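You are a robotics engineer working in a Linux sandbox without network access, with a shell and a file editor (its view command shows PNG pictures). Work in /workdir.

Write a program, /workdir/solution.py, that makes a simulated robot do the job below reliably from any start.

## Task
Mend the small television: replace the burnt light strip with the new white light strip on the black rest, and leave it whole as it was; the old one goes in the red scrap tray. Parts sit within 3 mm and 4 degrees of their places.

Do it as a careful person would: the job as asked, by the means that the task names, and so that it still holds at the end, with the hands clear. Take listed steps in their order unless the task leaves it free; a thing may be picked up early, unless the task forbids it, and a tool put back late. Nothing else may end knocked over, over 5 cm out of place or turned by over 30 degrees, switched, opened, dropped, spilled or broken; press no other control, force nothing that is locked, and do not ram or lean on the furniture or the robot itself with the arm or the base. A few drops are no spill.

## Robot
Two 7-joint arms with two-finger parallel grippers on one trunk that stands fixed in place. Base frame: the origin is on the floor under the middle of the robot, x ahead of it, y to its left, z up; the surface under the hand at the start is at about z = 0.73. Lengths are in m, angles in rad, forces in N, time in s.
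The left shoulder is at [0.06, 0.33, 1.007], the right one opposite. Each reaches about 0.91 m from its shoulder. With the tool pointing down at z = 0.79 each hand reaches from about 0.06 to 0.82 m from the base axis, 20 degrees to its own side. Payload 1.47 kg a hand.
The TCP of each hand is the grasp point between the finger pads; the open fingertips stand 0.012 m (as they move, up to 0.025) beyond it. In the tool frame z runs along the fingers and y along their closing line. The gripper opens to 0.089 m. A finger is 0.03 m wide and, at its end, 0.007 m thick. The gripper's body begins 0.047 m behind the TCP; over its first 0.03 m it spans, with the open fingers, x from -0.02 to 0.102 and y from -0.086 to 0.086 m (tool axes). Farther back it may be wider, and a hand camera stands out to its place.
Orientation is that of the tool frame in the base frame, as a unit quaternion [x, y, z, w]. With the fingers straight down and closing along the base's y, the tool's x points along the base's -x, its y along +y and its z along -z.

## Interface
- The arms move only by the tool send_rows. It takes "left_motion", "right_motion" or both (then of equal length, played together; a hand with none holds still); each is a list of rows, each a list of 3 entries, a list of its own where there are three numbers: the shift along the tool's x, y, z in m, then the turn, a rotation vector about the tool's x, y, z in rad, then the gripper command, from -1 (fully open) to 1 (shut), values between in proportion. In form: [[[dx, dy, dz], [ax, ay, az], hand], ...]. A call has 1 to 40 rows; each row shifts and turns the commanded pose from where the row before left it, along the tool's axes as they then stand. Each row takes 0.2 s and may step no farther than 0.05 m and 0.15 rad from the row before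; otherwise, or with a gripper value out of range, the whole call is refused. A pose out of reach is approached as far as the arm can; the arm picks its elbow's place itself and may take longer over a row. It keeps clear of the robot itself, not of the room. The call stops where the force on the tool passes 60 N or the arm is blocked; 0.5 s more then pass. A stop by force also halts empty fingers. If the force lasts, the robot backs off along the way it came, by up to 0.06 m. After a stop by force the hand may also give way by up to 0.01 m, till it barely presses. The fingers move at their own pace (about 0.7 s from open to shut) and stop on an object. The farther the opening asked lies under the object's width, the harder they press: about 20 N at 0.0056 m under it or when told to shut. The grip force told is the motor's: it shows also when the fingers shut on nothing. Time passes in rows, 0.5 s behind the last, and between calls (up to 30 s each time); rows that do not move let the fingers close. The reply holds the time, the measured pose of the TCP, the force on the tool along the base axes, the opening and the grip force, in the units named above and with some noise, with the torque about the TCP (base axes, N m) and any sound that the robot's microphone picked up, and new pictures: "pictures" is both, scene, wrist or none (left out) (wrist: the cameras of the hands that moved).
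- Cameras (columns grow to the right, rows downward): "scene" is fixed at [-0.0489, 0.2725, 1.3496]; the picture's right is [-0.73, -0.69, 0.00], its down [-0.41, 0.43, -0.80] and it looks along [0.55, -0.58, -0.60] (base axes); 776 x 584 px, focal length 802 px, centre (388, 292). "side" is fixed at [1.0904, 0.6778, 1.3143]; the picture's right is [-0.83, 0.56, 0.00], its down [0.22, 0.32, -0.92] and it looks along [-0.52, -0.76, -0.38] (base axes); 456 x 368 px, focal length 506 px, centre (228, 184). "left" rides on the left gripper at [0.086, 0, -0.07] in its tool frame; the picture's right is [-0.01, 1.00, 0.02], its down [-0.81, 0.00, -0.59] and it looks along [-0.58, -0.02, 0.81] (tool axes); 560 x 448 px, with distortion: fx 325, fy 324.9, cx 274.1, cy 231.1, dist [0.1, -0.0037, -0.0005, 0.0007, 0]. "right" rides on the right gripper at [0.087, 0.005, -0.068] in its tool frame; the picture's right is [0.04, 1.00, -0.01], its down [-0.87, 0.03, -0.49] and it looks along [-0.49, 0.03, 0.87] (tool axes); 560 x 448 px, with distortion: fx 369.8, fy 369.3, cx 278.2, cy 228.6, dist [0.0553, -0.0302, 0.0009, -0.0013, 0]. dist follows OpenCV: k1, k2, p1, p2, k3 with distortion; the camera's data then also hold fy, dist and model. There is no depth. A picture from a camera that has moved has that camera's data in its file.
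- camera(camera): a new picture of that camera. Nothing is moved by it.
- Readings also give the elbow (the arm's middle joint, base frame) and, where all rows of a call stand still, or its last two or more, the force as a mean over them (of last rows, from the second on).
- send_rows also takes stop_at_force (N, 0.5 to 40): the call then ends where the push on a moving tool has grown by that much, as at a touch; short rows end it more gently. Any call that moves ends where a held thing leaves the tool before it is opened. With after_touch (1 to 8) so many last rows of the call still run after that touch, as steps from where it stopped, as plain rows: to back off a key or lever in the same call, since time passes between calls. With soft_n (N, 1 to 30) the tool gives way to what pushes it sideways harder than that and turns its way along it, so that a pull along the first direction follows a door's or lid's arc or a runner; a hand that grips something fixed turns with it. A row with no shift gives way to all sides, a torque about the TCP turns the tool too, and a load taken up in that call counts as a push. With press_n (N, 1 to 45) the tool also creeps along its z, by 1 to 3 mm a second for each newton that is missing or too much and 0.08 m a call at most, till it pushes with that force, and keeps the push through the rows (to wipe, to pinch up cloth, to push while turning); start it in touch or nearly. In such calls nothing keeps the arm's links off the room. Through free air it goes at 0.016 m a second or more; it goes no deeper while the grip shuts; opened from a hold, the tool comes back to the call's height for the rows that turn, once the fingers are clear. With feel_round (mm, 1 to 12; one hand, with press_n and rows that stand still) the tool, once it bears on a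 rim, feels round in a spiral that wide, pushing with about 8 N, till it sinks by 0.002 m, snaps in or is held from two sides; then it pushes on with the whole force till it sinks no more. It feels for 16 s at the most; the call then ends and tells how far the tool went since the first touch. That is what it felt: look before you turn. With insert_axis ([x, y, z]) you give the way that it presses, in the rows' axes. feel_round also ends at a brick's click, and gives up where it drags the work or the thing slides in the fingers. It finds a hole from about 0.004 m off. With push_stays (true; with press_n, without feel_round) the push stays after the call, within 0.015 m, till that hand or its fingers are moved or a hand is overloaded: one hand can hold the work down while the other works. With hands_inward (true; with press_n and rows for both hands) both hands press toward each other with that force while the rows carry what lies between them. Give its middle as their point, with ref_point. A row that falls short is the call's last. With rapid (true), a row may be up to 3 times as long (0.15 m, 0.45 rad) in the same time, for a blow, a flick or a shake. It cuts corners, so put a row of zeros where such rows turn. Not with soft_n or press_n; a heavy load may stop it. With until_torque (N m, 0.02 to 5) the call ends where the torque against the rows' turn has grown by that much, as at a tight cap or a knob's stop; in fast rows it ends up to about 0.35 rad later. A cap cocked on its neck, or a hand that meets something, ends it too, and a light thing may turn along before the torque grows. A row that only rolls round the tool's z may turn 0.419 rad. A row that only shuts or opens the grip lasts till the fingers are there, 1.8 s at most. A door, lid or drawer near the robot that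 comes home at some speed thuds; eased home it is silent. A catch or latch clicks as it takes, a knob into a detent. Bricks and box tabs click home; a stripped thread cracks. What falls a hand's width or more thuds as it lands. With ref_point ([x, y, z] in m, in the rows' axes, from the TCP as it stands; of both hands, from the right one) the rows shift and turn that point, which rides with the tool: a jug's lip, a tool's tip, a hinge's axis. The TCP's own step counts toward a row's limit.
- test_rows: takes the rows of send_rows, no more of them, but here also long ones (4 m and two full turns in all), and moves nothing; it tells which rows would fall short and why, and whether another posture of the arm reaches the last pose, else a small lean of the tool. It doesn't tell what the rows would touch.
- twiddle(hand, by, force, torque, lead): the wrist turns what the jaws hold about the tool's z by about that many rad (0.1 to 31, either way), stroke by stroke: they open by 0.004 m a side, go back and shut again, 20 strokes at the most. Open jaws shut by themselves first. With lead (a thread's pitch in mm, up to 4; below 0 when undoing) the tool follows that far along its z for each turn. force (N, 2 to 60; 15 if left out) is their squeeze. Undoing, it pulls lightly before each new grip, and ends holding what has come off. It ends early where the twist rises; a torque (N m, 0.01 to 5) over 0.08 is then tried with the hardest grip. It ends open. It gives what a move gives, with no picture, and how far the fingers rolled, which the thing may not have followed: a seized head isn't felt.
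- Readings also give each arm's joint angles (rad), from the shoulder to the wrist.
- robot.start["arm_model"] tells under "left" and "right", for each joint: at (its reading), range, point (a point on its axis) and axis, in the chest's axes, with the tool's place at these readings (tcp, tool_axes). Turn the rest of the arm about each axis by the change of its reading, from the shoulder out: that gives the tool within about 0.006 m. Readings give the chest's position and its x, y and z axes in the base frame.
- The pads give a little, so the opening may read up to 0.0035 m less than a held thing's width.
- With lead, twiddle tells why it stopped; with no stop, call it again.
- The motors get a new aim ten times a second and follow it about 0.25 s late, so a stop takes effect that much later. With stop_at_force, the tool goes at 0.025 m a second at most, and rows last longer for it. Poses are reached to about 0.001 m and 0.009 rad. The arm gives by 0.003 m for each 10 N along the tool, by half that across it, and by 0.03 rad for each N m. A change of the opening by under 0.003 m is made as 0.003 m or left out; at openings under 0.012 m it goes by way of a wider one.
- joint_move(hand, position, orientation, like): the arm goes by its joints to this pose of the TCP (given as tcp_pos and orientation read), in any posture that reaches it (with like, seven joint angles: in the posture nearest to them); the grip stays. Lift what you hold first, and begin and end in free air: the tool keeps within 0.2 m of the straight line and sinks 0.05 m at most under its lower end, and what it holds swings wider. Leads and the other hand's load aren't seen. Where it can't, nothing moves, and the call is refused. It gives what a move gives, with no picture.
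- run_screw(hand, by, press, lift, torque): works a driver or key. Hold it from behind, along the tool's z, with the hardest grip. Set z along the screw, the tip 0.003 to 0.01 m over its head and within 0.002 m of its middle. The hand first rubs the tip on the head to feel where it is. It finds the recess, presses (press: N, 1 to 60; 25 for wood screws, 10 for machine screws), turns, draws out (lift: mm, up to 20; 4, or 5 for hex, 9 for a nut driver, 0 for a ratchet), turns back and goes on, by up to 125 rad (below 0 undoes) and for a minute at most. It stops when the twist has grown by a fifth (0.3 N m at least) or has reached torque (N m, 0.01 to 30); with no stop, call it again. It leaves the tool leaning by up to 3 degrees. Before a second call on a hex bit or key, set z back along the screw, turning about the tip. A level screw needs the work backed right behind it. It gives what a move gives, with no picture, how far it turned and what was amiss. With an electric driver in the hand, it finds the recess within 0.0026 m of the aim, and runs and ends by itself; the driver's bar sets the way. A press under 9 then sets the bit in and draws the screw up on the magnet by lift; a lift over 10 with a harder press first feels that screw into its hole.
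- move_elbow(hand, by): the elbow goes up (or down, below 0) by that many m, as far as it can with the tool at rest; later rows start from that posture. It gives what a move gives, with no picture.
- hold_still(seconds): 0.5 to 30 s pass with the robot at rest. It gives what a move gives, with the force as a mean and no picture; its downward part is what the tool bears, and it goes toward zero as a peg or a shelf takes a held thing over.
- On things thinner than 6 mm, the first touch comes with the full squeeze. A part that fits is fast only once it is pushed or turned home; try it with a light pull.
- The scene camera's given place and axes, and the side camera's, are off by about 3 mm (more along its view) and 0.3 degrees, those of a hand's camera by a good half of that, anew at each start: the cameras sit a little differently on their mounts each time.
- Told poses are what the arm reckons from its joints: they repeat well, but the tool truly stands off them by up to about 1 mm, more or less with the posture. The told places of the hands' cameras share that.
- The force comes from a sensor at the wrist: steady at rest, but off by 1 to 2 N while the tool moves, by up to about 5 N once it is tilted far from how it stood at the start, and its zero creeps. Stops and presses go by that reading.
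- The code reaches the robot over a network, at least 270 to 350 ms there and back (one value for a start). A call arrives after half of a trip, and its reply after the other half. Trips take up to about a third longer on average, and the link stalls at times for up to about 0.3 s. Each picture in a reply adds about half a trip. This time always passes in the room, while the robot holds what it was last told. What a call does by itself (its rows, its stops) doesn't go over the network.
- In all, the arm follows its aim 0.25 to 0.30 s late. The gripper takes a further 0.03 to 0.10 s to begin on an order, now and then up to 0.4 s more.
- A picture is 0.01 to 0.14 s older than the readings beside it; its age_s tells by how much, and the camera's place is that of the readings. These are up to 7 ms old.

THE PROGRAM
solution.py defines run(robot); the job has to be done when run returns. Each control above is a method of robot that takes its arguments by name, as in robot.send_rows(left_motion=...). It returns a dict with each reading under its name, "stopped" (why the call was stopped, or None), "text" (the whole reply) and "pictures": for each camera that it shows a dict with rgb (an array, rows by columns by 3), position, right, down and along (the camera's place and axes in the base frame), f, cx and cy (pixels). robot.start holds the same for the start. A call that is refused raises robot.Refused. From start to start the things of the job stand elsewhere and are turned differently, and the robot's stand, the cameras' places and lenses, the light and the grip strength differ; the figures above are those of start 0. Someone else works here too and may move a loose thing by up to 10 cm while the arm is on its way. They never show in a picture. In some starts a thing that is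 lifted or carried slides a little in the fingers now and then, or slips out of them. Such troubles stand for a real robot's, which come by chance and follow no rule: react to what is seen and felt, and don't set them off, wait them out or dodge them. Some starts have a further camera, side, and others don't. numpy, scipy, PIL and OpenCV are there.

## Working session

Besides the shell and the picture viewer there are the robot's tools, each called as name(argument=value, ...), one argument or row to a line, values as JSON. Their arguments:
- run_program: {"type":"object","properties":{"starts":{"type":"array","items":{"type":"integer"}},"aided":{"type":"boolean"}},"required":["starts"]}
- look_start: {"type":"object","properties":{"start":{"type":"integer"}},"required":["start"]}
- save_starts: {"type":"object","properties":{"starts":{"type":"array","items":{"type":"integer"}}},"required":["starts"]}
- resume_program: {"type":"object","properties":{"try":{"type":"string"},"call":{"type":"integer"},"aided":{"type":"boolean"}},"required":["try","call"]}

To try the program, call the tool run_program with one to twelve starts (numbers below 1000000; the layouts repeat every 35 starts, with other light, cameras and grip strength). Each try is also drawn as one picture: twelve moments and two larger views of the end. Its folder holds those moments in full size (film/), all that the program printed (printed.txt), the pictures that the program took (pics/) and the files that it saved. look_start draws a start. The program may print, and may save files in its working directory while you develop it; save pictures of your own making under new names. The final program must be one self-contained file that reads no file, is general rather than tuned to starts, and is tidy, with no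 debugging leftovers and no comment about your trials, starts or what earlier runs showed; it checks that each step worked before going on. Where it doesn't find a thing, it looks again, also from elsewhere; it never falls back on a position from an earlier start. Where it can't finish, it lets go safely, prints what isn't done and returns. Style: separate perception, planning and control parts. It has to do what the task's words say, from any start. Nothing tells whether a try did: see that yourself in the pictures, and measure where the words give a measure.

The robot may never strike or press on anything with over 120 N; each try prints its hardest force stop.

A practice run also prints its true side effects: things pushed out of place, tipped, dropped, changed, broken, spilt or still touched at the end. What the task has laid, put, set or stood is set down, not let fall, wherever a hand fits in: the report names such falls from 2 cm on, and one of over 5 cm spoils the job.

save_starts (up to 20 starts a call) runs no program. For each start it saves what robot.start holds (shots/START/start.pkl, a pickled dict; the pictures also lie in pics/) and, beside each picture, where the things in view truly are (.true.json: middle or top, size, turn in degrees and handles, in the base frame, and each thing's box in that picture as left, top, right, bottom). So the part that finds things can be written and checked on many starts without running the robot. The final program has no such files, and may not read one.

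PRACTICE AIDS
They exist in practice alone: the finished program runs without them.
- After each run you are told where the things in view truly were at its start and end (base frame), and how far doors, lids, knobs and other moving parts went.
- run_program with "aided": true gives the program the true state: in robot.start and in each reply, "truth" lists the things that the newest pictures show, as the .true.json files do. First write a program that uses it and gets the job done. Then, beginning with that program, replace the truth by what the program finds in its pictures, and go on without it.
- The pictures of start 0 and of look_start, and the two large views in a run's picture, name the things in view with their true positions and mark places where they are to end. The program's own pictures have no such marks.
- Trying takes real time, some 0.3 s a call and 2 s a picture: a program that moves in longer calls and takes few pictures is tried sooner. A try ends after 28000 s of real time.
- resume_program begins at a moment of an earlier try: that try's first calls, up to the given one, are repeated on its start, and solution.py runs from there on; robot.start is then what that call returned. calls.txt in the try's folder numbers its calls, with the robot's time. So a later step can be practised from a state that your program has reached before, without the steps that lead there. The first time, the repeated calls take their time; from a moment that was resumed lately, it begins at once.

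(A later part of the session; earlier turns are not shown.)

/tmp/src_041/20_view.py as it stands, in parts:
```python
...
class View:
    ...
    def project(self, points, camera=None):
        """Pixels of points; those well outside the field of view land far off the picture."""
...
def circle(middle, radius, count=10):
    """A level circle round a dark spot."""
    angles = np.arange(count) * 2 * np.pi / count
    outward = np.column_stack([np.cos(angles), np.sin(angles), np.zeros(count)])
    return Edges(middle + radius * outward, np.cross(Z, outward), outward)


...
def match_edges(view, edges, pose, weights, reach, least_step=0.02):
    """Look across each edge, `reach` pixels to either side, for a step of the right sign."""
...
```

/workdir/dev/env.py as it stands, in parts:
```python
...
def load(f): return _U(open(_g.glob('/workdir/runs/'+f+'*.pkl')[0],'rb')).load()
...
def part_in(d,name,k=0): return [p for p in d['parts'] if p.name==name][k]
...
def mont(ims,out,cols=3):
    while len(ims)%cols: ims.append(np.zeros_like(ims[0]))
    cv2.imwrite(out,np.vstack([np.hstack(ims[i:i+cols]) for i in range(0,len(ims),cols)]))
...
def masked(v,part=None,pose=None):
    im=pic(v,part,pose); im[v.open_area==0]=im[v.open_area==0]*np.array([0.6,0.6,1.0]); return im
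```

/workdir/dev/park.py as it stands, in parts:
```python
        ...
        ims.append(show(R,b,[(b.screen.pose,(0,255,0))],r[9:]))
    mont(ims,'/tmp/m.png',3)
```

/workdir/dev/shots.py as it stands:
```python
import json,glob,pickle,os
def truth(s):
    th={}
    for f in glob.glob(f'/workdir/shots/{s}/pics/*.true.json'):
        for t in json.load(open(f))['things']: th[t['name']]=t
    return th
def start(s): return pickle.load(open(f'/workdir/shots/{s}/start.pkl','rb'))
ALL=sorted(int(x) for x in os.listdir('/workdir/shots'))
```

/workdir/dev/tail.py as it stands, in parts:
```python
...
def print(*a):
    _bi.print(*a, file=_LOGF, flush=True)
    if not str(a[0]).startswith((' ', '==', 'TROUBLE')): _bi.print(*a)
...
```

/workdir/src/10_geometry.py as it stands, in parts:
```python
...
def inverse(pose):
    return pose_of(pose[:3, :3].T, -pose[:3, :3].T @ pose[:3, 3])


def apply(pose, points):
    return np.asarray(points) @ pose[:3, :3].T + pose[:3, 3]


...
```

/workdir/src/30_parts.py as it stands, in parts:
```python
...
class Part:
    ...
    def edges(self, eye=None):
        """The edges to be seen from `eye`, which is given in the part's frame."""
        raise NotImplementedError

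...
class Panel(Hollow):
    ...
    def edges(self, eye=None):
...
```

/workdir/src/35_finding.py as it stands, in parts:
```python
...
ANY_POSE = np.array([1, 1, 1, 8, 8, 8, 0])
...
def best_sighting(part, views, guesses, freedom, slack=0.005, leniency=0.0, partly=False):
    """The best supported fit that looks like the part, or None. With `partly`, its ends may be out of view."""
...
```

```bash
cd /workdir && awk '/== step 12/{f=1} f' runs/053_start710/log.txt | cut -c1-150 | sed -e 's/q3=[-0-9.]* q7=[-0-9.]*//' -e 's/size 1.0589//' | grep -v " look " | sed -n '116,330p' | grep -E "short|touch|TROUBLE|snap|diffuser|stopped|step"; grep -E "screen|case|diffuser" runs/053_start710/log.txt | head -12 | cut -c1-170
```

```text
  298 send_ l20 t548 p[0.5814, -0.0372, 0.8211] F[-0.3, 0.8, -1.0] w0.0145  ['touch']
     short screen 25.7
  305 send_ l21 t555 p[0.5847, -0.0354, 0.8207] F[-0.9, 0.6, -0.7] w0.0145  ['touch']
     short screen 26.5
TROUBLE put back the screen -> the screen was stopped on its way
Couldn't put back the screen: the screen was stopped on its way.
  313 send_ l17 t568 p[0.5469, 0.2921, 0.7711] F[-0.5, 0.3, -2.2] w0.0147  ['touch']
     short screen 8.1
== step 12 put back the screen: call 317 t576 cpu 34
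     saw diffuser [ 0.6623 -0.0431  0.7695] [-2.4  0.1 -0.3]  n259 1.00 moved [-0.4 -1.6  0.2] ERR [ 2.3  1.9 -4.5] -0.4
  324 send_ l17 t590 p[0.5488, 0.2891, 0.7676] F[-0.5, 0.6, 0.2] w0.0372  ['touch']
  334 send_ l19 t606 p[0.5796, -0.0407, 0.8037] F[-0.1, 0.6, -2.9] w0.0145  ['touch']
     short screen 5.2
  341 send_ l20 t615 p[0.5805, -0.0411, 0.8194] F[-0.3, 0.4, -3.9] w0.0145  ['touch']
     short screen 21.1
  348 send_ l19 t625 p[0.5786, -0.0407, 0.8041] F[0.5, 0.4, -2.1] w0.0145  ['touch']
     short screen 5.4
  355 send_ l19 t635 p[0.5796, -0.0393, 0.8043] F[0.1, -0.2, -2.0] w0.0145  ['touch']
     short screen 5.7
  362 send_ l19 t644 p[0.5784, -0.0421, 0.8178] F[-0.2, 1.1, -3.7] w0.0145  ['touch']
     short screen 19.1
  369 send_ l20 t651 p[0.5807, -0.0392, 0.82] F[-0.5, 0.2, -4.0] w0.0145  ['touch']
     short screen 22.2
  376 send_ l19 t659 p[0.577, -0.0429, 0.8187] F[-0.1, 0.9, -2.4] w0.0145  ['touch']
     short screen 20.6
  383 send_ l20 t666 p[0.5811, -0.0429, 0.8212] F[-0.1, 0.4, -2.2] w0.0145  ['touch']
     short screen 23.5
  390 send_ l19 t675 p[0.5765, -0.0391, 0.8045] F[1.3, 0.3, -3.3] w0.0145  ['touch']
     short screen 6.4
  397 send_ l19 t683 p[0.5796, -0.0413, 0.8237] F[0.1, 0.4, -1.8] w0.0145  ['touch']
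     short screen 21.5
  401 send_ l28 t694 p[0.5474, 0.2877, 0.7882] F[-0.3, 0.3, -2.7] w0.0147  ['touch']
     short screen 15.0
TROUBLE put back the screen -> something lies where the screen is to go
  402 send_ l16 t698 p[0.5473, 0.2876, 0.7721] F[-0.5, 0.5, -1.1] w0.0145  ['touch']
     short screen 1.0
== step 12 put back the screen: call 406 t706 cpu 38
     saw diffuser [ 0.6589 -0.0405  0.7705] [-2.4  0.1 -0.5]  n238 1.00 moved [-3.3  2.5  1. ] ERR [ 0.9  2.4 -3.5] -0.4
  412 send_ l17 t720 p[0.5494, 0.3104, 0.7673] F[0.0, 0.6, -0.2] w0.0372  ['touch']
  422 send_ l19 t737 p[0.5796, -0.0177, 0.8033] F[0.1, 0.6, -2.3] w0.0145  ['touch']
     short screen 1.0
     MISSED diffuser [ 0.6589 -0.0405  0.7705] [-2.4  0.1 -0.5]  n0 0.00 moved [0. 0. 0.] 
     MISSED diffuser [ 0.6001 -0.0887  0.7982] [-86.1  -3.  -14.3]  n48 0.18 moved [-0.  -0.6  0.2] 
  431 send_ l17 t759 p[0.5784, -0.036, 0.8019] F[-0.3, 0.6, 0.1] w0.0367  ['touch']
  446 send_ l29 t791 p[0.5669, 0.2932, 0.7691] F[-0.5, 0.7, -1.6] w0.0145  ['touch']
     short screen 5.5
TROUBLE put back the screen -> it doesn't click
== step 12 put back the screen: call 452 t801 cpu 46
     saw diffuser [ 0.6605 -0.0436  0.7688] [-2.4  0.2 -0.3]  n229 1.00 moved [ 1.3 -4.5  1.3] ERR [ 2.6 -0.6 -5.2] -0.4
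  458 send_ l16 t813 p[0.5664, 0.2951, 0.7677] F[-0.6, 0.3, 0.5] w0.0367  ['touch']
  468 send_ l19 t830 p[0.5782, -0.0334, 0.803] F[0.7, 0.1, -2.1] w0.0145  ['touch']
     short screen 0.9
  477 send_ l15 t842 p[0.6576, -0.0438, 0.802] F[-0.3, 0.7, 0.2] w0.0000  ['touch']
     saw screen [ 0.6547 -0.0488  0.79  ] [-3.6 -0.  -0. ] size 1.0459 n222 0.91 moved [ 2.9 -0.6  0. ] 
     saw screen [ 0.6515 -0.0503  0.79  ] [-3.1 -0.   0. ] size 1.0177 n166 1.00 moved [3.4 1.5 0. ] 
     saw screen [ 0.6546 -0.0422  0.79  ] [-3.2  0.   0. ] size 1.0251 n196 1.00 moved [-2.2 -4.  -0. ] 
     saw screen [ 0.6567 -0.0465  0.79  ] [-3.3 -0.  -0. ] size 1.0441 n194 0.90 moved [-0.1 -3.3 -0. ] 
     saw screen [ 0.6579 -0.0468  0.79  ] [-3.2 -0.  -0. ] size 1.0330 n175 1.00 moved [1.2 0.3 0. ] ERR [-0.1 -0.8  4.9] -0.2
     saw screen [ 0.6591 -0.0462  0.79  ] [-3.2 -0.  -0. ] size 1.0383 n167 1.00 moved [ 1.  -0.3  0. ] ERR [ 1.1 -0.2  5.5] -0.2
     saw screen [ 0.6607 -0.0452  0.7806] [-3.2 -0.   0. ] size 1.0589 n360 1.00 moved [-0.9 -0.5  3.2] ERR [ 2.7  0.8 -4.9] -0.2
== step 2 take off the screen: call 5 t12 cpu 13
     MISSED screen [ 0.6759 -0.0481  0.7922] [-4.6 -9.2  1.8] size 1.0589 n44 0.53 moved [15.2 -2.9 11.6] ERR [15.5 -1.4  7. ] -1.6
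     saw screen [ 0.6598 -0.0482  0.7888] [-3.1  0.4 -0.5] size 1.0589 n90 1.00 moved [-0.1 -0.  -0.2] ERR [ 2.  -2.4  3.4] -0.1
     short screen 39.4
     saw screen [ 0.6591 -0.047   0.7845] [-3.1 -0.9  0.1] size 1.0589 n112 0.91 moved [-0.7  1.3 -3.2] ERR [-0.1  0.1 -1.8] -0.1
```

```bash
cd /workdir && awk '/== step 12/{f=1} f' runs/053_start724/log.txt | cut -c1-160 | sed -e 's/q3=[-0-9.]* q7=[-0-9.]*//' -e 's/size 0.9682//' | grep -v " look " | head -90
```

```text
== step 12 put back the screen: call 274 t597 cpu 32
  275 send_ l1 t599 p[0.6303, 0.1488, 0.8698] F[0.4, -0.6, 0.4] w0.0312  
  276 send_ l2 t600 p[0.6308, 0.1487, 0.8705] F[0.27, -0.56, 0.4] w0.0353  
  277 joint l t604 p[0.5213, 0.4493, 0.8708] F[0.6, -0.7, 0.5] w0.0353  
  278 send_ l2 t605 p[0.5217, 0.4488, 0.8326] F[0.7, -0.5, 1.0] w0.0353  
  279 send_ r2 t607 p[0.6814, -0.0452, 1.0554] F[0.2, -0.2, 0.6] w0.0000  
     saw diffuser [0.6943 0.1873 0.7761] [33.   0.3 -0.1]  n210 1.00 moved [ 0.6 -0.2  0.2] ERR [ 0.4 -0.7  1.9] 0.0
     saw screen [0.5646 0.3861 0.7544] [-56.5  -0.1  -0.3]  n78 1.00 moved [ 1.8 -0.6 -1.1] ERR [-0.5  0.   0.3] 0.5
  282 send_ l2 t610 p[0.5239, 0.4478, 0.7909] F[0.4, -0.4, 0.7] w0.0353  
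  283 send_ l17 t614 p[0.5237, 0.4479, 0.7704] F[0.1, 0.1, 1.1] w0.0353  ['touch']
  284 send_ l1 t615 p[0.5226, 0.4479, 0.7713] F[0.5, 0.0, 0.6] w0.0353  
  285 send_ l2 t616 p[0.523, 0.4478, 0.7717] F[0.61, -0.45, 0.96] w0.0132  
  286 send_ l21 t622 p[0.6317, 0.1464, 0.8466] F[0.6, -0.6, -1.2] w0.0132  
     saw screen [0.6937 0.1862 0.8322] [33.1  0.1  0.6]  n130 0.86 moved [-0.7 -0.5  3. ] ERR [-0.3 -0.7  2.2] 0.1
  288 send_ l3 t624 p[0.6318, 0.148, 0.8251] F[0.8, -0.5, -0.6] w0.0132  
     saw screen [0.6933 0.186  0.8114] [33.  -0.8  0.2]  n117 0.73 moved [-0.7 -1.6  0.6] ERR [-0.9 -2.1  4.3] 0.0
  290 send_ l1 t626 p[0.6326, 0.1489, 0.8214] F[0.4, -0.2, -0.7] w0.0132  
     saw screen [0.6939 0.1869 0.8098] [33.2 -0.4  0.7]  n115 0.73 moved [-0.4 -0.2  1.4] ERR [-1.3 -2.   5.8] 0.2
  292 send_ l1 t628 p[0.6329, 0.1494, 0.8202] F[0.5, -1.5, 2.8] w0.0132  
  293 send_ l19 t629 p[0.6328, 0.1497, 0.8202] F[0.7, -0.7, 1.1] w0.0132  ['touch']
     short screen 22.2
  294 send_ l2 t630 p[0.6321, 0.1498, 0.8237] F[0.5, -0.5, -1.4] w0.0132  
  295 send_ l1 t632 p[0.6344, 0.1502, 0.8221] F[0.3, -0.6, -1.2] w0.0132  
     saw screen [0.6959 0.1865 0.8118] [32.9 -1.2  0.3]  n118 0.74 moved [-0.2 -1.5  0.6] ERR [-2.4 -3.6  6.7] 0.9
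  297 send_ l1 t633 p[0.6345, 0.1516, 0.8201] F[0.6, -1.9, 3.3] w0.0132  
     saw screen [0.697  0.1883 0.8093] [32.8 -1.   0.9]  n116 0.72 moved [ 0.9  0.1 -0.3] ERR [-2.4 -3.7  6.2] 0.8
  299 send_ l1 t635 p[0.6344, 0.1518, 0.82] F[0.9, -1.3, 6.4] w0.0137  
  300 send_ l19 t637 p[0.6343, 0.1525, 0.8201] F[0.6, -0.8, 2.3] w0.0137  ['touch']
     short screen 23.9
  301 send_ l2 t638 p[0.6337, 0.1523, 0.8239] F[0.5, -0.7, -1.0] w0.0137  
  302 send_ l1 t639 p[0.6301, 0.1492, 0.8209] F[0.3, -0.5, -0.9] w0.0137  
     saw screen [0.6927 0.1855 0.8094] [33.  -2.1  0.8]  n120 0.74 moved [ 0.  -0.6 -1.9] ERR [-1.9 -3.6  7.3] 1.0
  304 send_ l1 t641 p[0.6294, 0.1487, 0.82] F[1.0, -1.7, 4.5] w0.0137  
     saw screen [0.6928 0.1857 0.8108] [33.1 -0.   1. ]  n118 0.73 moved [ 0.4 -0.1  1. ] ERR [-2.3 -3.1  6.8] 1.1
  306 send_ l1 t643 p[0.6296, 0.1491, 0.8199] F[-0.4, -1.8, 6.9] w0.0137  
  307 send_ l19 t644 p[0.6294, 0.1495, 0.8197] F[0.7, -1.0, 0.5] w0.0137  ['touch']
     short screen 23.9
  308 send_ l2 t646 p[0.6285, 0.1501, 0.8233] F[0.5, -0.5, -0.9] w0.0137  
  309 send_ l1 t647 p[0.6292, 0.1531, 0.8204] F[0.4, -0.7, -0.6] w0.0137  
     saw screen [0.6925 0.1892 0.8104] [33.2 -1.1  0.7]  n122 0.76 moved [-0.4 -0.3 -0.9] ERR [-2.8 -3.8  7.3] 1.2
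  311 send_ l1 t648 p[0.6298, 0.1523, 0.82] F[-0.3, -1.1, 3.5] w0.0137  
     saw screen [0.6939 0.1888 0.8116] [33.1  0.5  1. ]  n118 0.73 moved [0.5 0.2 1.9] ERR [-2.2 -3.   6.6] 1.1
  313 send_ l1 t650 p[0.6302, 0.1527, 0.8199] F[-0.6, -0.5, 6.7] w0.0137  
  314 send_ l19 t652 p[0.63, 0.1527, 0.8199] F[0.9, -0.9, 0.1] w0.0139  ['touch']
     short screen 24.2
  315 send_ l2 t653 p[0.6293, 0.1534, 0.8233] F[0.5, -1.0, -1.3] w0.0139  
  316 send_ l1 t654 p[0.6314, 0.1497, 0.8208] F[0.1, -0.4, -0.8] w0.0139  
     saw screen [0.6954 0.1849 0.8105] [32.5 -0.7  0.5]  n122 0.74 moved [-0.2 -0.7 -0.9] ERR [-1.8 -3.1  6.5] 0.5
  318 send_ l1 t656 p[0.6313, 0.1495, 0.8197] F[-0.1, -0.8, 4.1] w0.0139  
     saw screen [0.6958 0.1857 0.8107] [33.1 -0.   0.9]  n123 0.76 moved [0.5 0.2 1.3] ERR [-2.3 -3.1  6.7] 1.1
  320 send_ l1 t658 p[0.6316, 0.15, 0.8196] F[-1.2, 0.2, 6.9] w0.0139  
  321 send_ l19 t660 p[0.6312, 0.1499, 0.8196] F[1.2, -0.9, 0.4] w0.0139  ['touch']
     short screen 23.8
  322 send_ l2 t661 p[0.6305, 0.1498, 0.8238] F[0.4, -0.1, -1.5] w0.0139  
  323 send_ l1 t662 p[0.63, 0.1545, 0.8201] F[0.3, -0.5, -0.8] w0.0139  
     saw screen [0.6943 0.1901 0.8101] [33.2 -1.3  0.9]  n124 0.76 moved [-0.5 -0.3 -1.3] ERR [-2.1 -3.9  7. ] 1.2
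  325 send_ l1 t664 p[0.6311, 0.1535, 0.8201] F[-0.5, -0.5, 3.1] w0.0139  
     saw screen [0.6961 0.1897 0.8106] [33.1  0.1  0.7]  n125 0.78 moved [0.8 0.2 0.8] ERR [-2.  -3.1  6.6] 1.1
  327 send_ l1 t666 p[0.6307, 0.1535, 0.8202] F[-1.7, 0.4, 6.9] w0.0139  
  328 send_ l19 t667 p[0.6302, 0.1536, 0.8199] F[0.9, -0.4, 0.3] w0.0139  ['touch']
     short screen 23.8
  329 send_ l2 t669 p[0.6292, 0.1548, 0.8236] F[0.7, 0.0, -1.5] w0.0139  
  330 send_ l1 t670 p[0.6291, 0.1486, 0.8213] F[0.6, -0.4, -1.2] w0.0139  
     saw screen [0.694  0.1837 0.8121] [33.1 -0.3  0.4]  n127 0.77 moved [ 0.1 -0.8  0.6] ERR [-2.1 -4.2  7. ] 1.1
  332 send_ l1 t672 p[0.629, 0.1488, 0.8202] F[0.5, -2.0, 4.1] w0.0139  
     saw screen [0.6939 0.1836 0.8116] [33.2 -0.3  0.9]  n125 0.76 moved [ 0.  -0.7  1.8] ERR [-2.3 -4.3  7.6] 1.2
  334 send_ l1 t673 p[0.6289, 0.149, 0.8202] F[-1.7, -1.2, 9.2] w0.0139  
  335 send_ l20 t678 p[0.5299, 0.4529, 0.7907] F[0.6, -0.5, -0.6] w0.0139  
TROUBLE put back the screen -> the screen was stopped on its way
Couldn't put back the screen: the screen was stopped on its way.
  336 send_ l23 t682 p[0.5298, 0.4521, 0.7716] F[0.7, -0.4, 0.2] w0.0139  ['touch']
     short screen 9.4
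  337 send_ l2 t684 p[0.5298, 0.4521, 0.7716] F[0.51, -0.51, 0.26] w0.0353  
  338 send_ l3 t685 p[0.5295, 0.4519, 0.8321] F[0.3, -0.4, 0.7] w0.0353  
  339 send_ l9 t688 p[0.3469, 0.4165, 1.066] F[0.0, -0.6, 0.3] w0.0353  
  340 joint r t691 p[0.3475, -0.2442, 1.066] F[0.4, -0.7, -0.1] w0.0000  
== step 12 put back the screen: call 340 t691 cpu 34
  341 send_ l9 t694 p[0.5253, 0.4505, 0.8422] F[0.6, -0.3, 0.7] w0.0353  
  342 joint r t698 p[0.4315, -0.0945, 1.0541] F[-0.5, -0.4, 0.4] w0.0000  
     saw diffuser [0.6906 0.1871 0.7764] [33.2  0.   0.1]  n261 1.00 moved [-3.7 -0.2  0.3] ERR [-3.4 -0.9  2.2] 0.2
     MISSED screen [0.5699 0.3871 0.7668] [-57.5   2.2   0.2]  n91 0.33 moved [ 4.8 -1.   2.6] ERR [ 1.2  1.7 12.7] 0.5
     saw screen [0.5684 0.3844 0.7538] [-57.6   0.1  -0.3]  n92 1.00 moved [0. 0. 0.] ERR [-0.7 -0.6 -0.3] 0.4
  345 send_ l1 t701 p[0.528, 0.4481, 0.8313] F[0.1, -0.9, 0.4] w0.0353  
     saw screen [0.5699 0.3857 0.7551] [-57.6  -0.5  -0.2]  n116 1.00 moved [1.5 1.3 1.3] ERR [0.8 0.8 1.1] 0.4
  347 send_ l2 t703 p[0.5301, 0.4479, 0.7916] F[0.0, -0.4, 0.4] w0.0353  
  348 send_ l17 t708 p[0.5304, 0.4484, 0.7705] F[0.2, -0.5, 1.1] w0.0353  ['touch']
  349 send_ l1 t709 p[0.5304, 0.4483, 0.7717] F[-0.1, -0.6, 0.8] w0.0353  
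  350 send_ l2 t710 p[0.5304, 0.4483, 0.7717] F[-0.1, -0.64, 0.76] w0.0132  
  351 send_ l21 t716 p[0.6273, 0.1468, 0.8473] F[0.4, -0.1, -0.5] w0.0132  
     saw screen [0.6877 0.186  0.8323] [33.3  0.9 -0.2]  n146 0.97 moved [-2.5 -1.3  2.6] ERR [-3.1  0.1  1.3] 0.3
```

```bash
cd /workdir && ls runs | sed 's/_start.*//' | uniq -c | tail -22 | tr '\n' ' '; echo; cat src/10_geometry.py | sed -n 1,149p; du -sh runs; nproc
```

```text
      1 032       4 033       4 034       4 035       1 036      12 037       1 038      12 039      12 040      12 041       8 042       1 043       1 044       1 045      12 046      12 047      12 048       8 049      12 050      12 051      12 052       6 053 
"""Replace the burnt light strip of a small television that lies on its back.

The screen is pried off and laid aside with the diffuser on it. The two posts that hold the burnt strip are pulled
and stood in the case, the strip goes into the scrap tray, the new one onto the pins, and all is put back till it clicks.

The file has six parts: geometry, perception (pictures to poses), planning (grips, views and paths),
control (the robot's calls), skills (which join those three and check the outcome), and the job's steps.
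"""
import contextlib
import functools
import itertools
from dataclasses import dataclass

import cv2
import numpy as np
from scipy import fft
from scipy.spatial import ConvexHull
from scipy.spatial.distance import cdist
from scipy.spatial.transform import Rotation

# =============================================================================
# Geometry: poses are 4 x 4 matrices, lengths are in m
# =============================================================================

X, Y, Z = np.eye(3)
HANDS = ("left", "right")
SIDE = {"left": 1.0, "right": -1.0}
OTHER = {"left": "right", "right": "left"}
FULL_OPENING = 0.0889
FINGER_HALF_WIDTH = 0.015


def pose_of(rotation, position):
    pose = np.eye(4)
    pose[:3, :3], pose[:3, 3] = rotation, position
    return pose


def shift(x=0.0, y=0.0, z=0.0):
    return pose_of(np.eye(3), (x, y, z))


def turn(axis, angle=1.0):
    return pose_of(cv2.Rodrigues(np.asarray(axis, float) * angle)[0], (0, 0, 0))


def turn_about(point, axis, angle):
    return shift(*point) @ turn(axis, angle) @ shift(*-point)


def inverse(pose):
    return pose_of(pose[:3, :3].T, -pose[:3, :3].T @ pose[:3, 3])


def apply(pose, points):
    return np.asarray(points) @ pose[:3, :3].T + pose[:3, 3]


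def rotation_vector(rotation):
    return Rotation.from_matrix(rotation[:3, :3]).as_rotvec()


def yaw_of(pose):
    return np.arctan2(-pose[0, 1], pose[1, 1])


def tilt_of(pose):
    return np.arccos(np.clip(pose[2, 2], -1, 1))


def level(position, yaw):
    return shift(*position) @ turn(Z, yaw)


def unit(vectors):
    return vectors / np.maximum(np.linalg.norm(vectors, axis=-1, keepdims=True), 1e-12)


def difference(pose, other):
    """Distance and angle between two poses."""
    return (np.linalg.norm(pose[:3, 3] - other[:3, 3]),
            np.linalg.norm(rotation_vector(inverse(pose) @ other)))


def facing(pose, like):
    """Of the two alike-looking poses of a symmetric part, the one turned most like `like`."""
    return pose if pose[:3, 1] @ like[:3, 1] >= 0 else pose @ turn(Z, np.pi)


def raised(pose, height):
    return shift(z=height) @ pose


def between(pose, other, share):
    turned = pose @ turn(rotation_vector(inverse(pose) @ other), share)
    return pose_of(turned[:3, :3], (1 - share) * pose[:3, 3] + share * other[:3, 3])


def steps_between(pose, other, count):
    return [between(pose, other, share) for share in np.linspace(0, 1, count + 1)]


def box_corners(xs, ys, zs):
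    return np.array(list(itertools.product(xs, ys, zs)), float)


def box_surface(box, spacing):
    """Points all over the faces of an (xs, ys, zs) box."""
    points = box_corners(*(np.linspace(low, high, int((high - low) / spacing) + 2) for low, high in box))
    return points[np.isclose(points[:, :, None], np.array(box)).any((1, 2))]


def grown(box, margin):
    return np.array(box) + (-margin, margin)


def tip_length(opening):
    """How far the fingertips stand beyond the TCP; they swing on 55 mm links."""
    return np.sqrt(0.055 ** 2 - (opening / 2 - 0.009) ** 2) - 0.030


def hand_boxes(opening):
    """A hand's shape in the tool frame as (xs, ys, zs) boxes: six for the fingers, then camera and body."""
    pad, tip, half = opening / 2, tip_length(opening), FINGER_HALF_WIDTH
    fingers = [((-half, half), sorted((side * pad, side * (pad + thickness))), zs) for side in (1, -1)
               for thickness, zs in ((0.007, (tip - 0.018, tip)), (0.015, (tip - 0.04, tip - 0.018)),
                                     (0.042, (-0.077, tip - 0.04)))]
    return fingers + [((0.055, 0.115), (-0.028, 0.028), (-0.11, -0.05)), ((0.04, 0.1), (-0.02, 0.02), (-0.17, -0.11)),
                      ((-0.06, 0.04), (-0.065, 0.065), (-0.18, -0.077)), ((-0.02, 0.02), (-0.05, 0.05), (-0.077, -0.047))]


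@functools.lru_cache
def hand_points(opening, spacing):
    return np.vstack([box_surface(box, spacing) for box in hand_boxes(opening)])


def finger_balls(opening):
    """Rows of x, y, z and radius that cover the fingers, in the tool frame."""
    return np.insert(np.vstack([box_surface(box, 0.015) for box in hand_boxes(opening)[:6]]), 3, 0.007, axis=1)


def downward(yaw, lean=0.0):
    """A tool that points down, leaning about its closing line; a positive lean lifts the camera's side."""
    return turn(Z, yaw) @ turn(Y, np.pi + lean)


class Trouble(Exception):
    """A step can't be done, or it didn't work."""

23G	runs
2
```

```bash
cd /workdir && cat > dev/slide.py <<'EOF'
exec(open('/workdir/dev/env.py').read())
import re,os
rows=[]
for d in sorted(_g.glob('/workdir/runs/04[0-9]_*')+_g.glob('/workdir/runs/053_*')):
    if not os.path.exists(d+'/log.txt'): continue
    run=os.path.basename(d); step=None; base=None; k=0
    for l in open(d+'/log.txt'):
        m=re.match(r'== step (\d+)',l)
        if m: step=int(m[1]); base=None; k=0; watcher=None; continue
        if step not in (11,12): continue
        m=re.match(r'\s+(\d+) look (\w+)',l)
        if m: n,cam=int(m[1]),m[2]; continue
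        if 'short' in l: k=99
        m=re.match(r'\s+saw (\w+) \[(.*?)\] \[(.*?)\] size (\S+) n(\d+) (\S+) moved \[.*?\] ERR \[(.*?)\] (\S+)',l)
        if not m: continue
        name=m[1]; p=np.array(m[2].split(),float); e=np.array(m[7].split(),float)
        if base is None and name==('case' if step==11 else 'diffuser'):
            try: eye=load('%s/v%03d'%(run,n))['view'].eye
            except Exception as ex: continue
            watcher=cam; s=p-eye; base=(e,e-s*e[2]/s[2]); continue
        if base is not None and cam==watcher and k<3 and name==('diffuser' if step==11 else 'screen'):
            k+=1; s=p-eye; e2=e-s*e[2]/s[2]
            rows.append((run,step,k,float(m[6]),np.linalg.norm((e-base[0])[:2]),np.linalg.norm((e2-base[1])[:2]),e[2]-base[0][2],np.hypot(s[0],s[1])/-s[2]))
for step in (11,12):
  for k in (1,2,3):
    a=np.array([r[3:] for r in rows if r[1]==step and r[2]==k])
    print(step,k,len(a),'now',np.quantile(a[:,1],[.5,.9,1]).round(1),'slid',np.quantile(a[:,2],[.5,.9,1]).round(1),'dz',np.quantile(a[:,3],[0,.1,.5,.9,1]).round(1),'tan',np.quantile(a[:,4],[.5,.9,1]).round(2))
for r in rows:
    if r[2]==3 and max(r[4],r[5])>2: print(r[0],r[1],np.round(r[3:],2))
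EOF
python dev/slide.py
```

```text
11 1 54 now [ 0.8  1.8 35.1] slid [ 0.8  1.8 15.7] dz [-59.4  -1.1   0.6   1.7   2.9] tan [0.97 1.66 1.89]
11 2 54 now [ 0.8  1.7 34.4] slid [ 0.8  1.6 17.8] dz [-60.8  -0.7   0.6   1.7   2.1] tan [0.91 1.53 1.71]
11 3 54 now [ 0.8  1.9 34.2] slid [ 0.6  1.7 17.6] dz [-61.1  -0.8   0.6   1.8   2.6] tan [0.9  1.51 1.69]
12 1 66 now [0.8 1.8 4. ] slid [0.7 1.8 7.1] dz [-4.5 -1.4 -0.2  2.6  6.5] tan [1.19 1.78 2.08]
12 2 63 now [0.7 1.7 3. ] slid [0.7 1.6 5.4] dz [-2.5 -1.1 -0.3  2.2  5. ] tan [1.12 1.61 1.85]
12 3 63 now [0.7 1.6 3.5] slid [0.8 1.5 4.5] dz [-3.4 -1.1 -0.3  1.6  5.1] tan [1.11 1.58 1.81]
040_start15 11 [ 1.    2.31  0.48 -3.2   0.6 ]
040_start27 11 [0.91 1.97 4.21 2.6  0.93]
040_start34 11 [0.94 2.14 2.8  0.4  1.43]
042_start51 12 [1.   1.06 2.94 1.6  0.96]
046_start58 11 [0.85 2.09 0.39 1.6  1.41]
046_start60 11 [1.   0.3  2.24 1.6  1.24]
046_start69 11 [ 0.99  2.06  2.28 -0.1   1.53]
049_start89 12 [0.71 2.28 4.32 3.7  1.41]
053_start710 12 [0.81 3.55 4.55 5.1  1.42]
053_start724 12 [0.73 2.14 4.3  3.9  1.29]
053_start724 12 [0.73 2.14 3.05 2.8  1.29]
053_start732 11 [  1.    34.22  17.62 -61.1    0.51]
053_start732 12 [1.   2.28 1.49 3.8  0.71]
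```

```bash
cd /workdir && cat src/20_view.py | sed -n 1,235p
```

```text
# =============================================================================
# Perception
# =============================================================================

class View:
    """One picture with its camera; a hand's picture also knows the tool's pose and opening."""

    def __init__(self, picture, tool=None, opening=None, mount_error=np.eye(4)):
        self.rgb = np.asarray(picture["rgb"], np.float32)
        self.tool, self.opening = tool, opening
        axes = np.column_stack([picture[key] for key in ("right", "down", "along")])
        self.camera = pose_of(Rotation.from_matrix(axes).as_matrix(), picture["position"])
        self.focal = np.array([picture["f"], picture.get("fy", picture["f"])], float)
        self.centre = np.array([picture["cx"], picture["cy"]], float) - 0.5
        self.distortion = np.array(picture.get("dist", np.zeros(5)), float)
        self.open_area = np.zeros(self.rgb.shape[:2], np.uint8)
        self.open_area[4:-4, 4:-4] = 1
        self._channels = {}
        if tool is not None:
            self.camera = tool @ mount_error @ inverse(tool) @ self.camera
            for box in hand_boxes(opening)[:6]:
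                self.hide(apply(tool, box_corners(*grown(box, 0.001))))

    @property
    def eye(self):
        return self.camera[:3, 3]

    def project(self, points, camera=None):
        """Pixels of points; those well outside the field of view land far off the picture."""
        local = apply(inverse(self.camera if camera is None else camera), points)
        depth = np.maximum(local[..., 2], 1e-3)
        x, y = np.clip(local[..., 0] / depth, -5, 5), np.clip(local[..., 1] / depth, -5, 5)
        k1, k2, p1, p2, k3 = self.distortion
        r2 = np.minimum(x * x + y * y, 1.7)
        radial = 1 + r2 * (k1 + r2 * (k2 + r2 * k3))
        bent = np.stack([x * radial + 2 * p1 * x * y + p2 * (r2 + 2 * x * x),
                         y * radial + 2 * p2 * x * y + p1 * (r2 + 2 * y * y)], -1)
        return bent * self.focal + self.centre

    def on_plane(self, pixel, height):
        """The point at this height that a pixel shows."""
        bent = ((np.asarray(pixel, float) - self.centre) / self.focal).reshape(1, 1, 2)
        straight = cv2.undistortPoints(bent, np.eye(3), self.distortion).ravel()
        ray = self.camera[:3, :3] @ np.append(straight, 1.0)
        return self.eye + ray * (height - self.eye[2]) / ray[2]

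    def hide(self, corners):
        """Leave out of all measurements what a convex body covers."""
        hull = cv2.convexHull(np.rint(self.project(corners)).astype(np.int32))
        cv2.fillConvexPoly(self.open_area, hull, 0)

    def hide_balls(self, balls):
        depths = apply(inverse(self.camera), balls[:, :3])[:, 2]
        for pixel, radius, depth in zip(self.project(balls[:, :3]), balls[:, 3], depths):
            if depth > radius:
                cv2.circle(self.open_area, np.rint(pixel).astype(int).tolist(), int(self.focal[0] * radius / depth), 0, -1)

    def frames(self, points, camera=None, border=12):
        """Whether all the points lie inside the picture."""
        pixels = self.project(points, camera)
        return bool(np.all((pixels > border) & (pixels < np.array(self.open_area.shape[::-1]) - border)))

    def shows(self, pixels):
        rows, columns = self.open_area.shape
        return self.open_area[np.clip(np.rint(pixels[..., 1]), 0, rows - 1).astype(int),
                              np.clip(np.rint(pixels[..., 0]), 0, columns - 1).astype(int)] > 0

    def channel(self, weights):
        """A mix of the logarithms of red, green and blue, so that the exposure drops out of its steps."""
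        if weights not in self._channels:
            self._channels[weights] = np.log(self.rgb + 20) @ np.float32(weights)
        return self._channels[weights]


def sample(image, pixels):
    flat = pixels.reshape(len(pixels), -1, 2).astype(np.float32)
    values = cv2.remap(image, flat, None, cv2.INTER_LINEAR, borderMode=cv2.BORDER_REPLICATE)
    return values.reshape(pixels.shape[:-1] + image.shape[2:])


BRIGHTNESS, REDNESS, BLUENESS = (0.3, 0.4, 0.3), (1.0, -1.0, 0.0), (-1.0, 0.0, 1.0)
CRIMSON = (1.0, -2.0, 1.0)    # tells red from the brown of wood


@dataclass
class Edges:
    """Points on a part's edges, with the edge's direction and the side on which the channel is higher."""
    points: np.ndarray
    tangents: np.ndarray
    uphill: np.ndarray

    def __add__(self, other):
        return Edges(*(np.vstack(pair) for pair in zip(vars(self).values(), vars(other).values())))

    def __getitem__(self, chosen):
        return Edges(self.points[chosen], self.tangents[chosen], self.uphill[chosen])

    def moved(self, pose):
        return Edges(apply(pose, self.points), self.tangents @ pose[:3, :3].T, self.uphill @ pose[:3, :3].T)


NO_EDGES = Edges(*np.zeros((3, 0, 3)))


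def circle(middle, radius, count=10):
    """A level circle round a dark spot."""
    angles = np.arange(count) * 2 * np.pi / count
    outward = np.column_stack([np.cos(angles), np.sin(angles), np.zeros(count)])
    return Edges(middle + radius * outward, np.cross(Z, outward), outward)


def line(start, end, uphill, spacing):
    start, end = np.array(start, float), np.array(end, float)
    count = max(2, round(np.linalg.norm(end - start) / spacing))
    points = np.linspace(start, end, count + 2)[1:-1]
    return Edges(points, np.tile(unit(end - start), (count, 1)), np.tile(uphill, (count, 1)).astype(float))


@dataclass
class Matches:
    """Where one view shows a model's edge points, and which of them it could have shown."""
    view: View
    edges: Edges
    pixels: np.ndarray
    normals: np.ndarray
    expected: Edges


def match_edges(view, edges, pose, weights, reach, least_step=0.02):
    """Look across each edge, `reach` pixels to either side, for a step of the right sign."""
    placed = edges.moved(pose)
    pixels = view.project(placed.points)
    along = unit(view.project(placed.points + 1e-3 * placed.tangents) - pixels)
    normals = along[:, ::-1] * (1, -1)
    normals *= np.sign(np.sum(normals * (view.project(placed.points + 1e-3 * placed.uphill) - pixels), 1))[:, None]
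    seen = view.shows(pixels) & view.shows(pixels + reach * normals) & view.shows(pixels - reach * normals)
    edges, pixels, along, normals = edges[seen], pixels[seen], along[seen], normals[seen]
    if not seen.any():
        return Matches(view, edges, pixels, normals, edges)
    offsets = np.arange(-reach - 1.5, reach + 1.6, 0.5)
    grid = (pixels[:, None, None] + offsets[None, :, None, None] * normals[:, None, None]
            + np.arange(-2, 3)[None, None, :, None] * along[:, None, None])
    colours = sample(view.rgb, grid).mean(2)
    ahead, behind, offsets = colours[:, 4:], colours[:, :-4], offsets[2:-2]
    steps = np.log((ahead + 20) / (behind + 20)) @ weights
    is_peak = (steps[:, 1:-1] >= steps[:, :-2]) & (steps[:, 1:-1] >= steps[:, 2:])
    merit = np.sqrt(np.maximum(steps[:, 1:-1], 0)) * is_peak * np.exp(-0.5 * (offsets[1:-1] / reach) ** 2)
    index, best = np.arange(len(pixels)), merit.argmax(1) + 1
    # The step's middle is taken in plain intensities: logarithms would draw it to the dark side.
    mix = weights / (ahead[index, best] + behind[index, best] + 40)
    slopes = np.einsum("nkc,nc->nk", ahead - behind, mix) * (np.abs(offsets - offsets[best, None]) <= 1.5)
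    slopes = np.maximum(slopes - 0.5 * slopes.max(1, keepdims=True), 1e-9)
    found = pixels + normals * (slopes @ offsets / slopes.sum(1))[:, None]
    good = (merit.max(1) > 0) & (steps[index, best] > least_step)
    return Matches(view, edges[good], found[good], normals[good], edges)


def robust_solve(residuals, freedom, prior, tolerance):
    """Gauss-Newton on pixel residuals, with each unknown held near `prior` by its `freedom`."""
    values = np.zeros(len(freedom))
    start = residuals(values)
    jacobian = np.column_stack([(residuals(1e-5 * axis) - start) / 1e-5 for axis in np.eye(len(freedom))])
    stiffness = 1 / np.maximum(freedom, 1e-7) ** 2
    errors = start
    for width in tolerance * np.array([3, 2, 1.5, 1, 1, 1]):
        weighted = jacobian.T / (1 + (errors / width) ** 2) ** 2
        values = np.linalg.solve(weighted @ jacobian + np.diag(stiffness), stiffness * prior - weighted @ start)
        errors = start + jacobian @ values
    return values, errors


def nudge(values):
    """A small shift, turn and growth as one matrix."""
    return shift(*values[:3]) @ turn(values[3:6]) @ np.diag([1 + values[6]] * 3 + [1])


def pixel_errors(matches, pose):
    return np.concatenate([np.sum((m.view.project(apply(pose, m.edges.points)) - m.pixels) * m.normals, 1)
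                           for m in matches])


def finger_outline():
    """The outline of the open fingertips as the hand's own camera sees it, in the tool frame."""
    pad, tip, back, front = FULL_OPENING / 2, 0.0106, -0.0152, 0.0144
    edges = NO_EDGES
    for side in (1, -1):
        inner, outer = side * pad, side * (pad + 0.0071)
        edges += line((-0.011, inner, tip), (0.011, inner, tip), -side * Y, 0.0015)
        edges += line((back, inner, tip - 0.005), (back, inner, tip - 0.022), -side * Y, 0.0015)
        edges += line((front, inner + side * 0.002, tip), (front, outer - side * 0.0006, tip), Z, 0.0007)
        edges += line((0.015, outer, tip - 0.004), (0.015, outer, tip - 0.014), side * Y, 0.0015)
    return edges


def measure_mount_error(pictures, tools):
    """How a hand's camera sits off its told place, from where it sees its own open fingers."""
    views = [View(picture) for picture in pictures]
    for view, tool in zip(views, tools):
        view.camera = inverse(tool) @ view.camera
    best, best_share = np.eye(4), 0.0
    for depth in (0.0, -0.005, 0.005):
        pose = shift(-0.6 * depth, 0, 0.8 * depth)
        for reach in (14, 8, 4, 2):
            matches = [match_edges(view, finger_outline(), pose, BRIGHTNESS, reach, 0.1) for view in views]
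            step, errors = robust_solve(lambda values: pixel_errors(matches, pose @ shift(*values)),
                                        np.full(3, 0.01), np.zeros(3), reach / 3)
            pose = pose @ shift(*step)
        share = np.sum(np.abs(errors) < 0.7) / max(1, sum(len(m.expected.points) for m in matches))
        if share > best_share:
            best, best_share = inverse(pose), share
    return best, best_share


class TopView:
    """A level grid on which pictures are laid out as if seen from straight above."""

    def __init__(self, middle, radius, cell):
        self.cell = cell
        self.xs, self.ys = (middle[i] + np.arange(-radius, radius, cell) for i in (0, 1))

    def pixels(self, view, plane):
        """Pixels of the grid's points; `plane` is the pose of the grid."""
        xs, ys = np.meshgrid(self.xs, self.ys, indexing="ij")
        return view.project(apply(plane, np.stack([xs, ys, np.zeros_like(xs)], -1)))

    def inset(self, area):
        """How far inside an area each cell lies."""
        return cv2.distanceTransform(np.uint8(area), cv2.DIST_L2, 3) * self.cell

    def cells(self, points):
        index = np.rint((np.asarray(points)[..., :2] - (self.xs[0], self.ys[0])) / self.cell).astype(int)
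        index = np.clip(index, 0, (len(self.xs) - 1, len(self.ys) - 1))
        return index[..., 0], index[..., 1]
```

```bash
cd /workdir && cat > /tmp/a.py <<'EOF'
exec(open('/workdir/dev/env.py').read())
ims=[]
for f in ('053_start724/v291','053_start710/v294','053_start710/v208','049_start89/v'):
    if f.endswith('/v'): continue
    d=load(f); v=d['view']; p=part_in(d,'screen')
    s=best_sighting(p,[v],[p.pose],ANY_POSE,0.006,0.05)
    im=cv2.resize(masked(v),None,fx=2,fy=2,interpolation=cv2.INTER_CUBIC)
    m=match_edges(v,p.edges(apply(inverse(s.pose),v.eye)),s.pose,p.channel,3)
    for q in v.project(apply(s.pose,m.expected.points)): cv2.circle(im,tuple(np.rint(q*2+.5).astype(int).tolist()),1,(0,0,255),-1)
    for q in v.project(apply(s.pose,m.edges.points)): cv2.circle(im,tuple(np.rint(q*2+.5).astype(int).tolist()),1,(0,255,0),-1)
    ims.append(im)
mont(ims,'/tmp/m.png',2)
EOF
python /tmp/a.py
```

```text
(no output)
```

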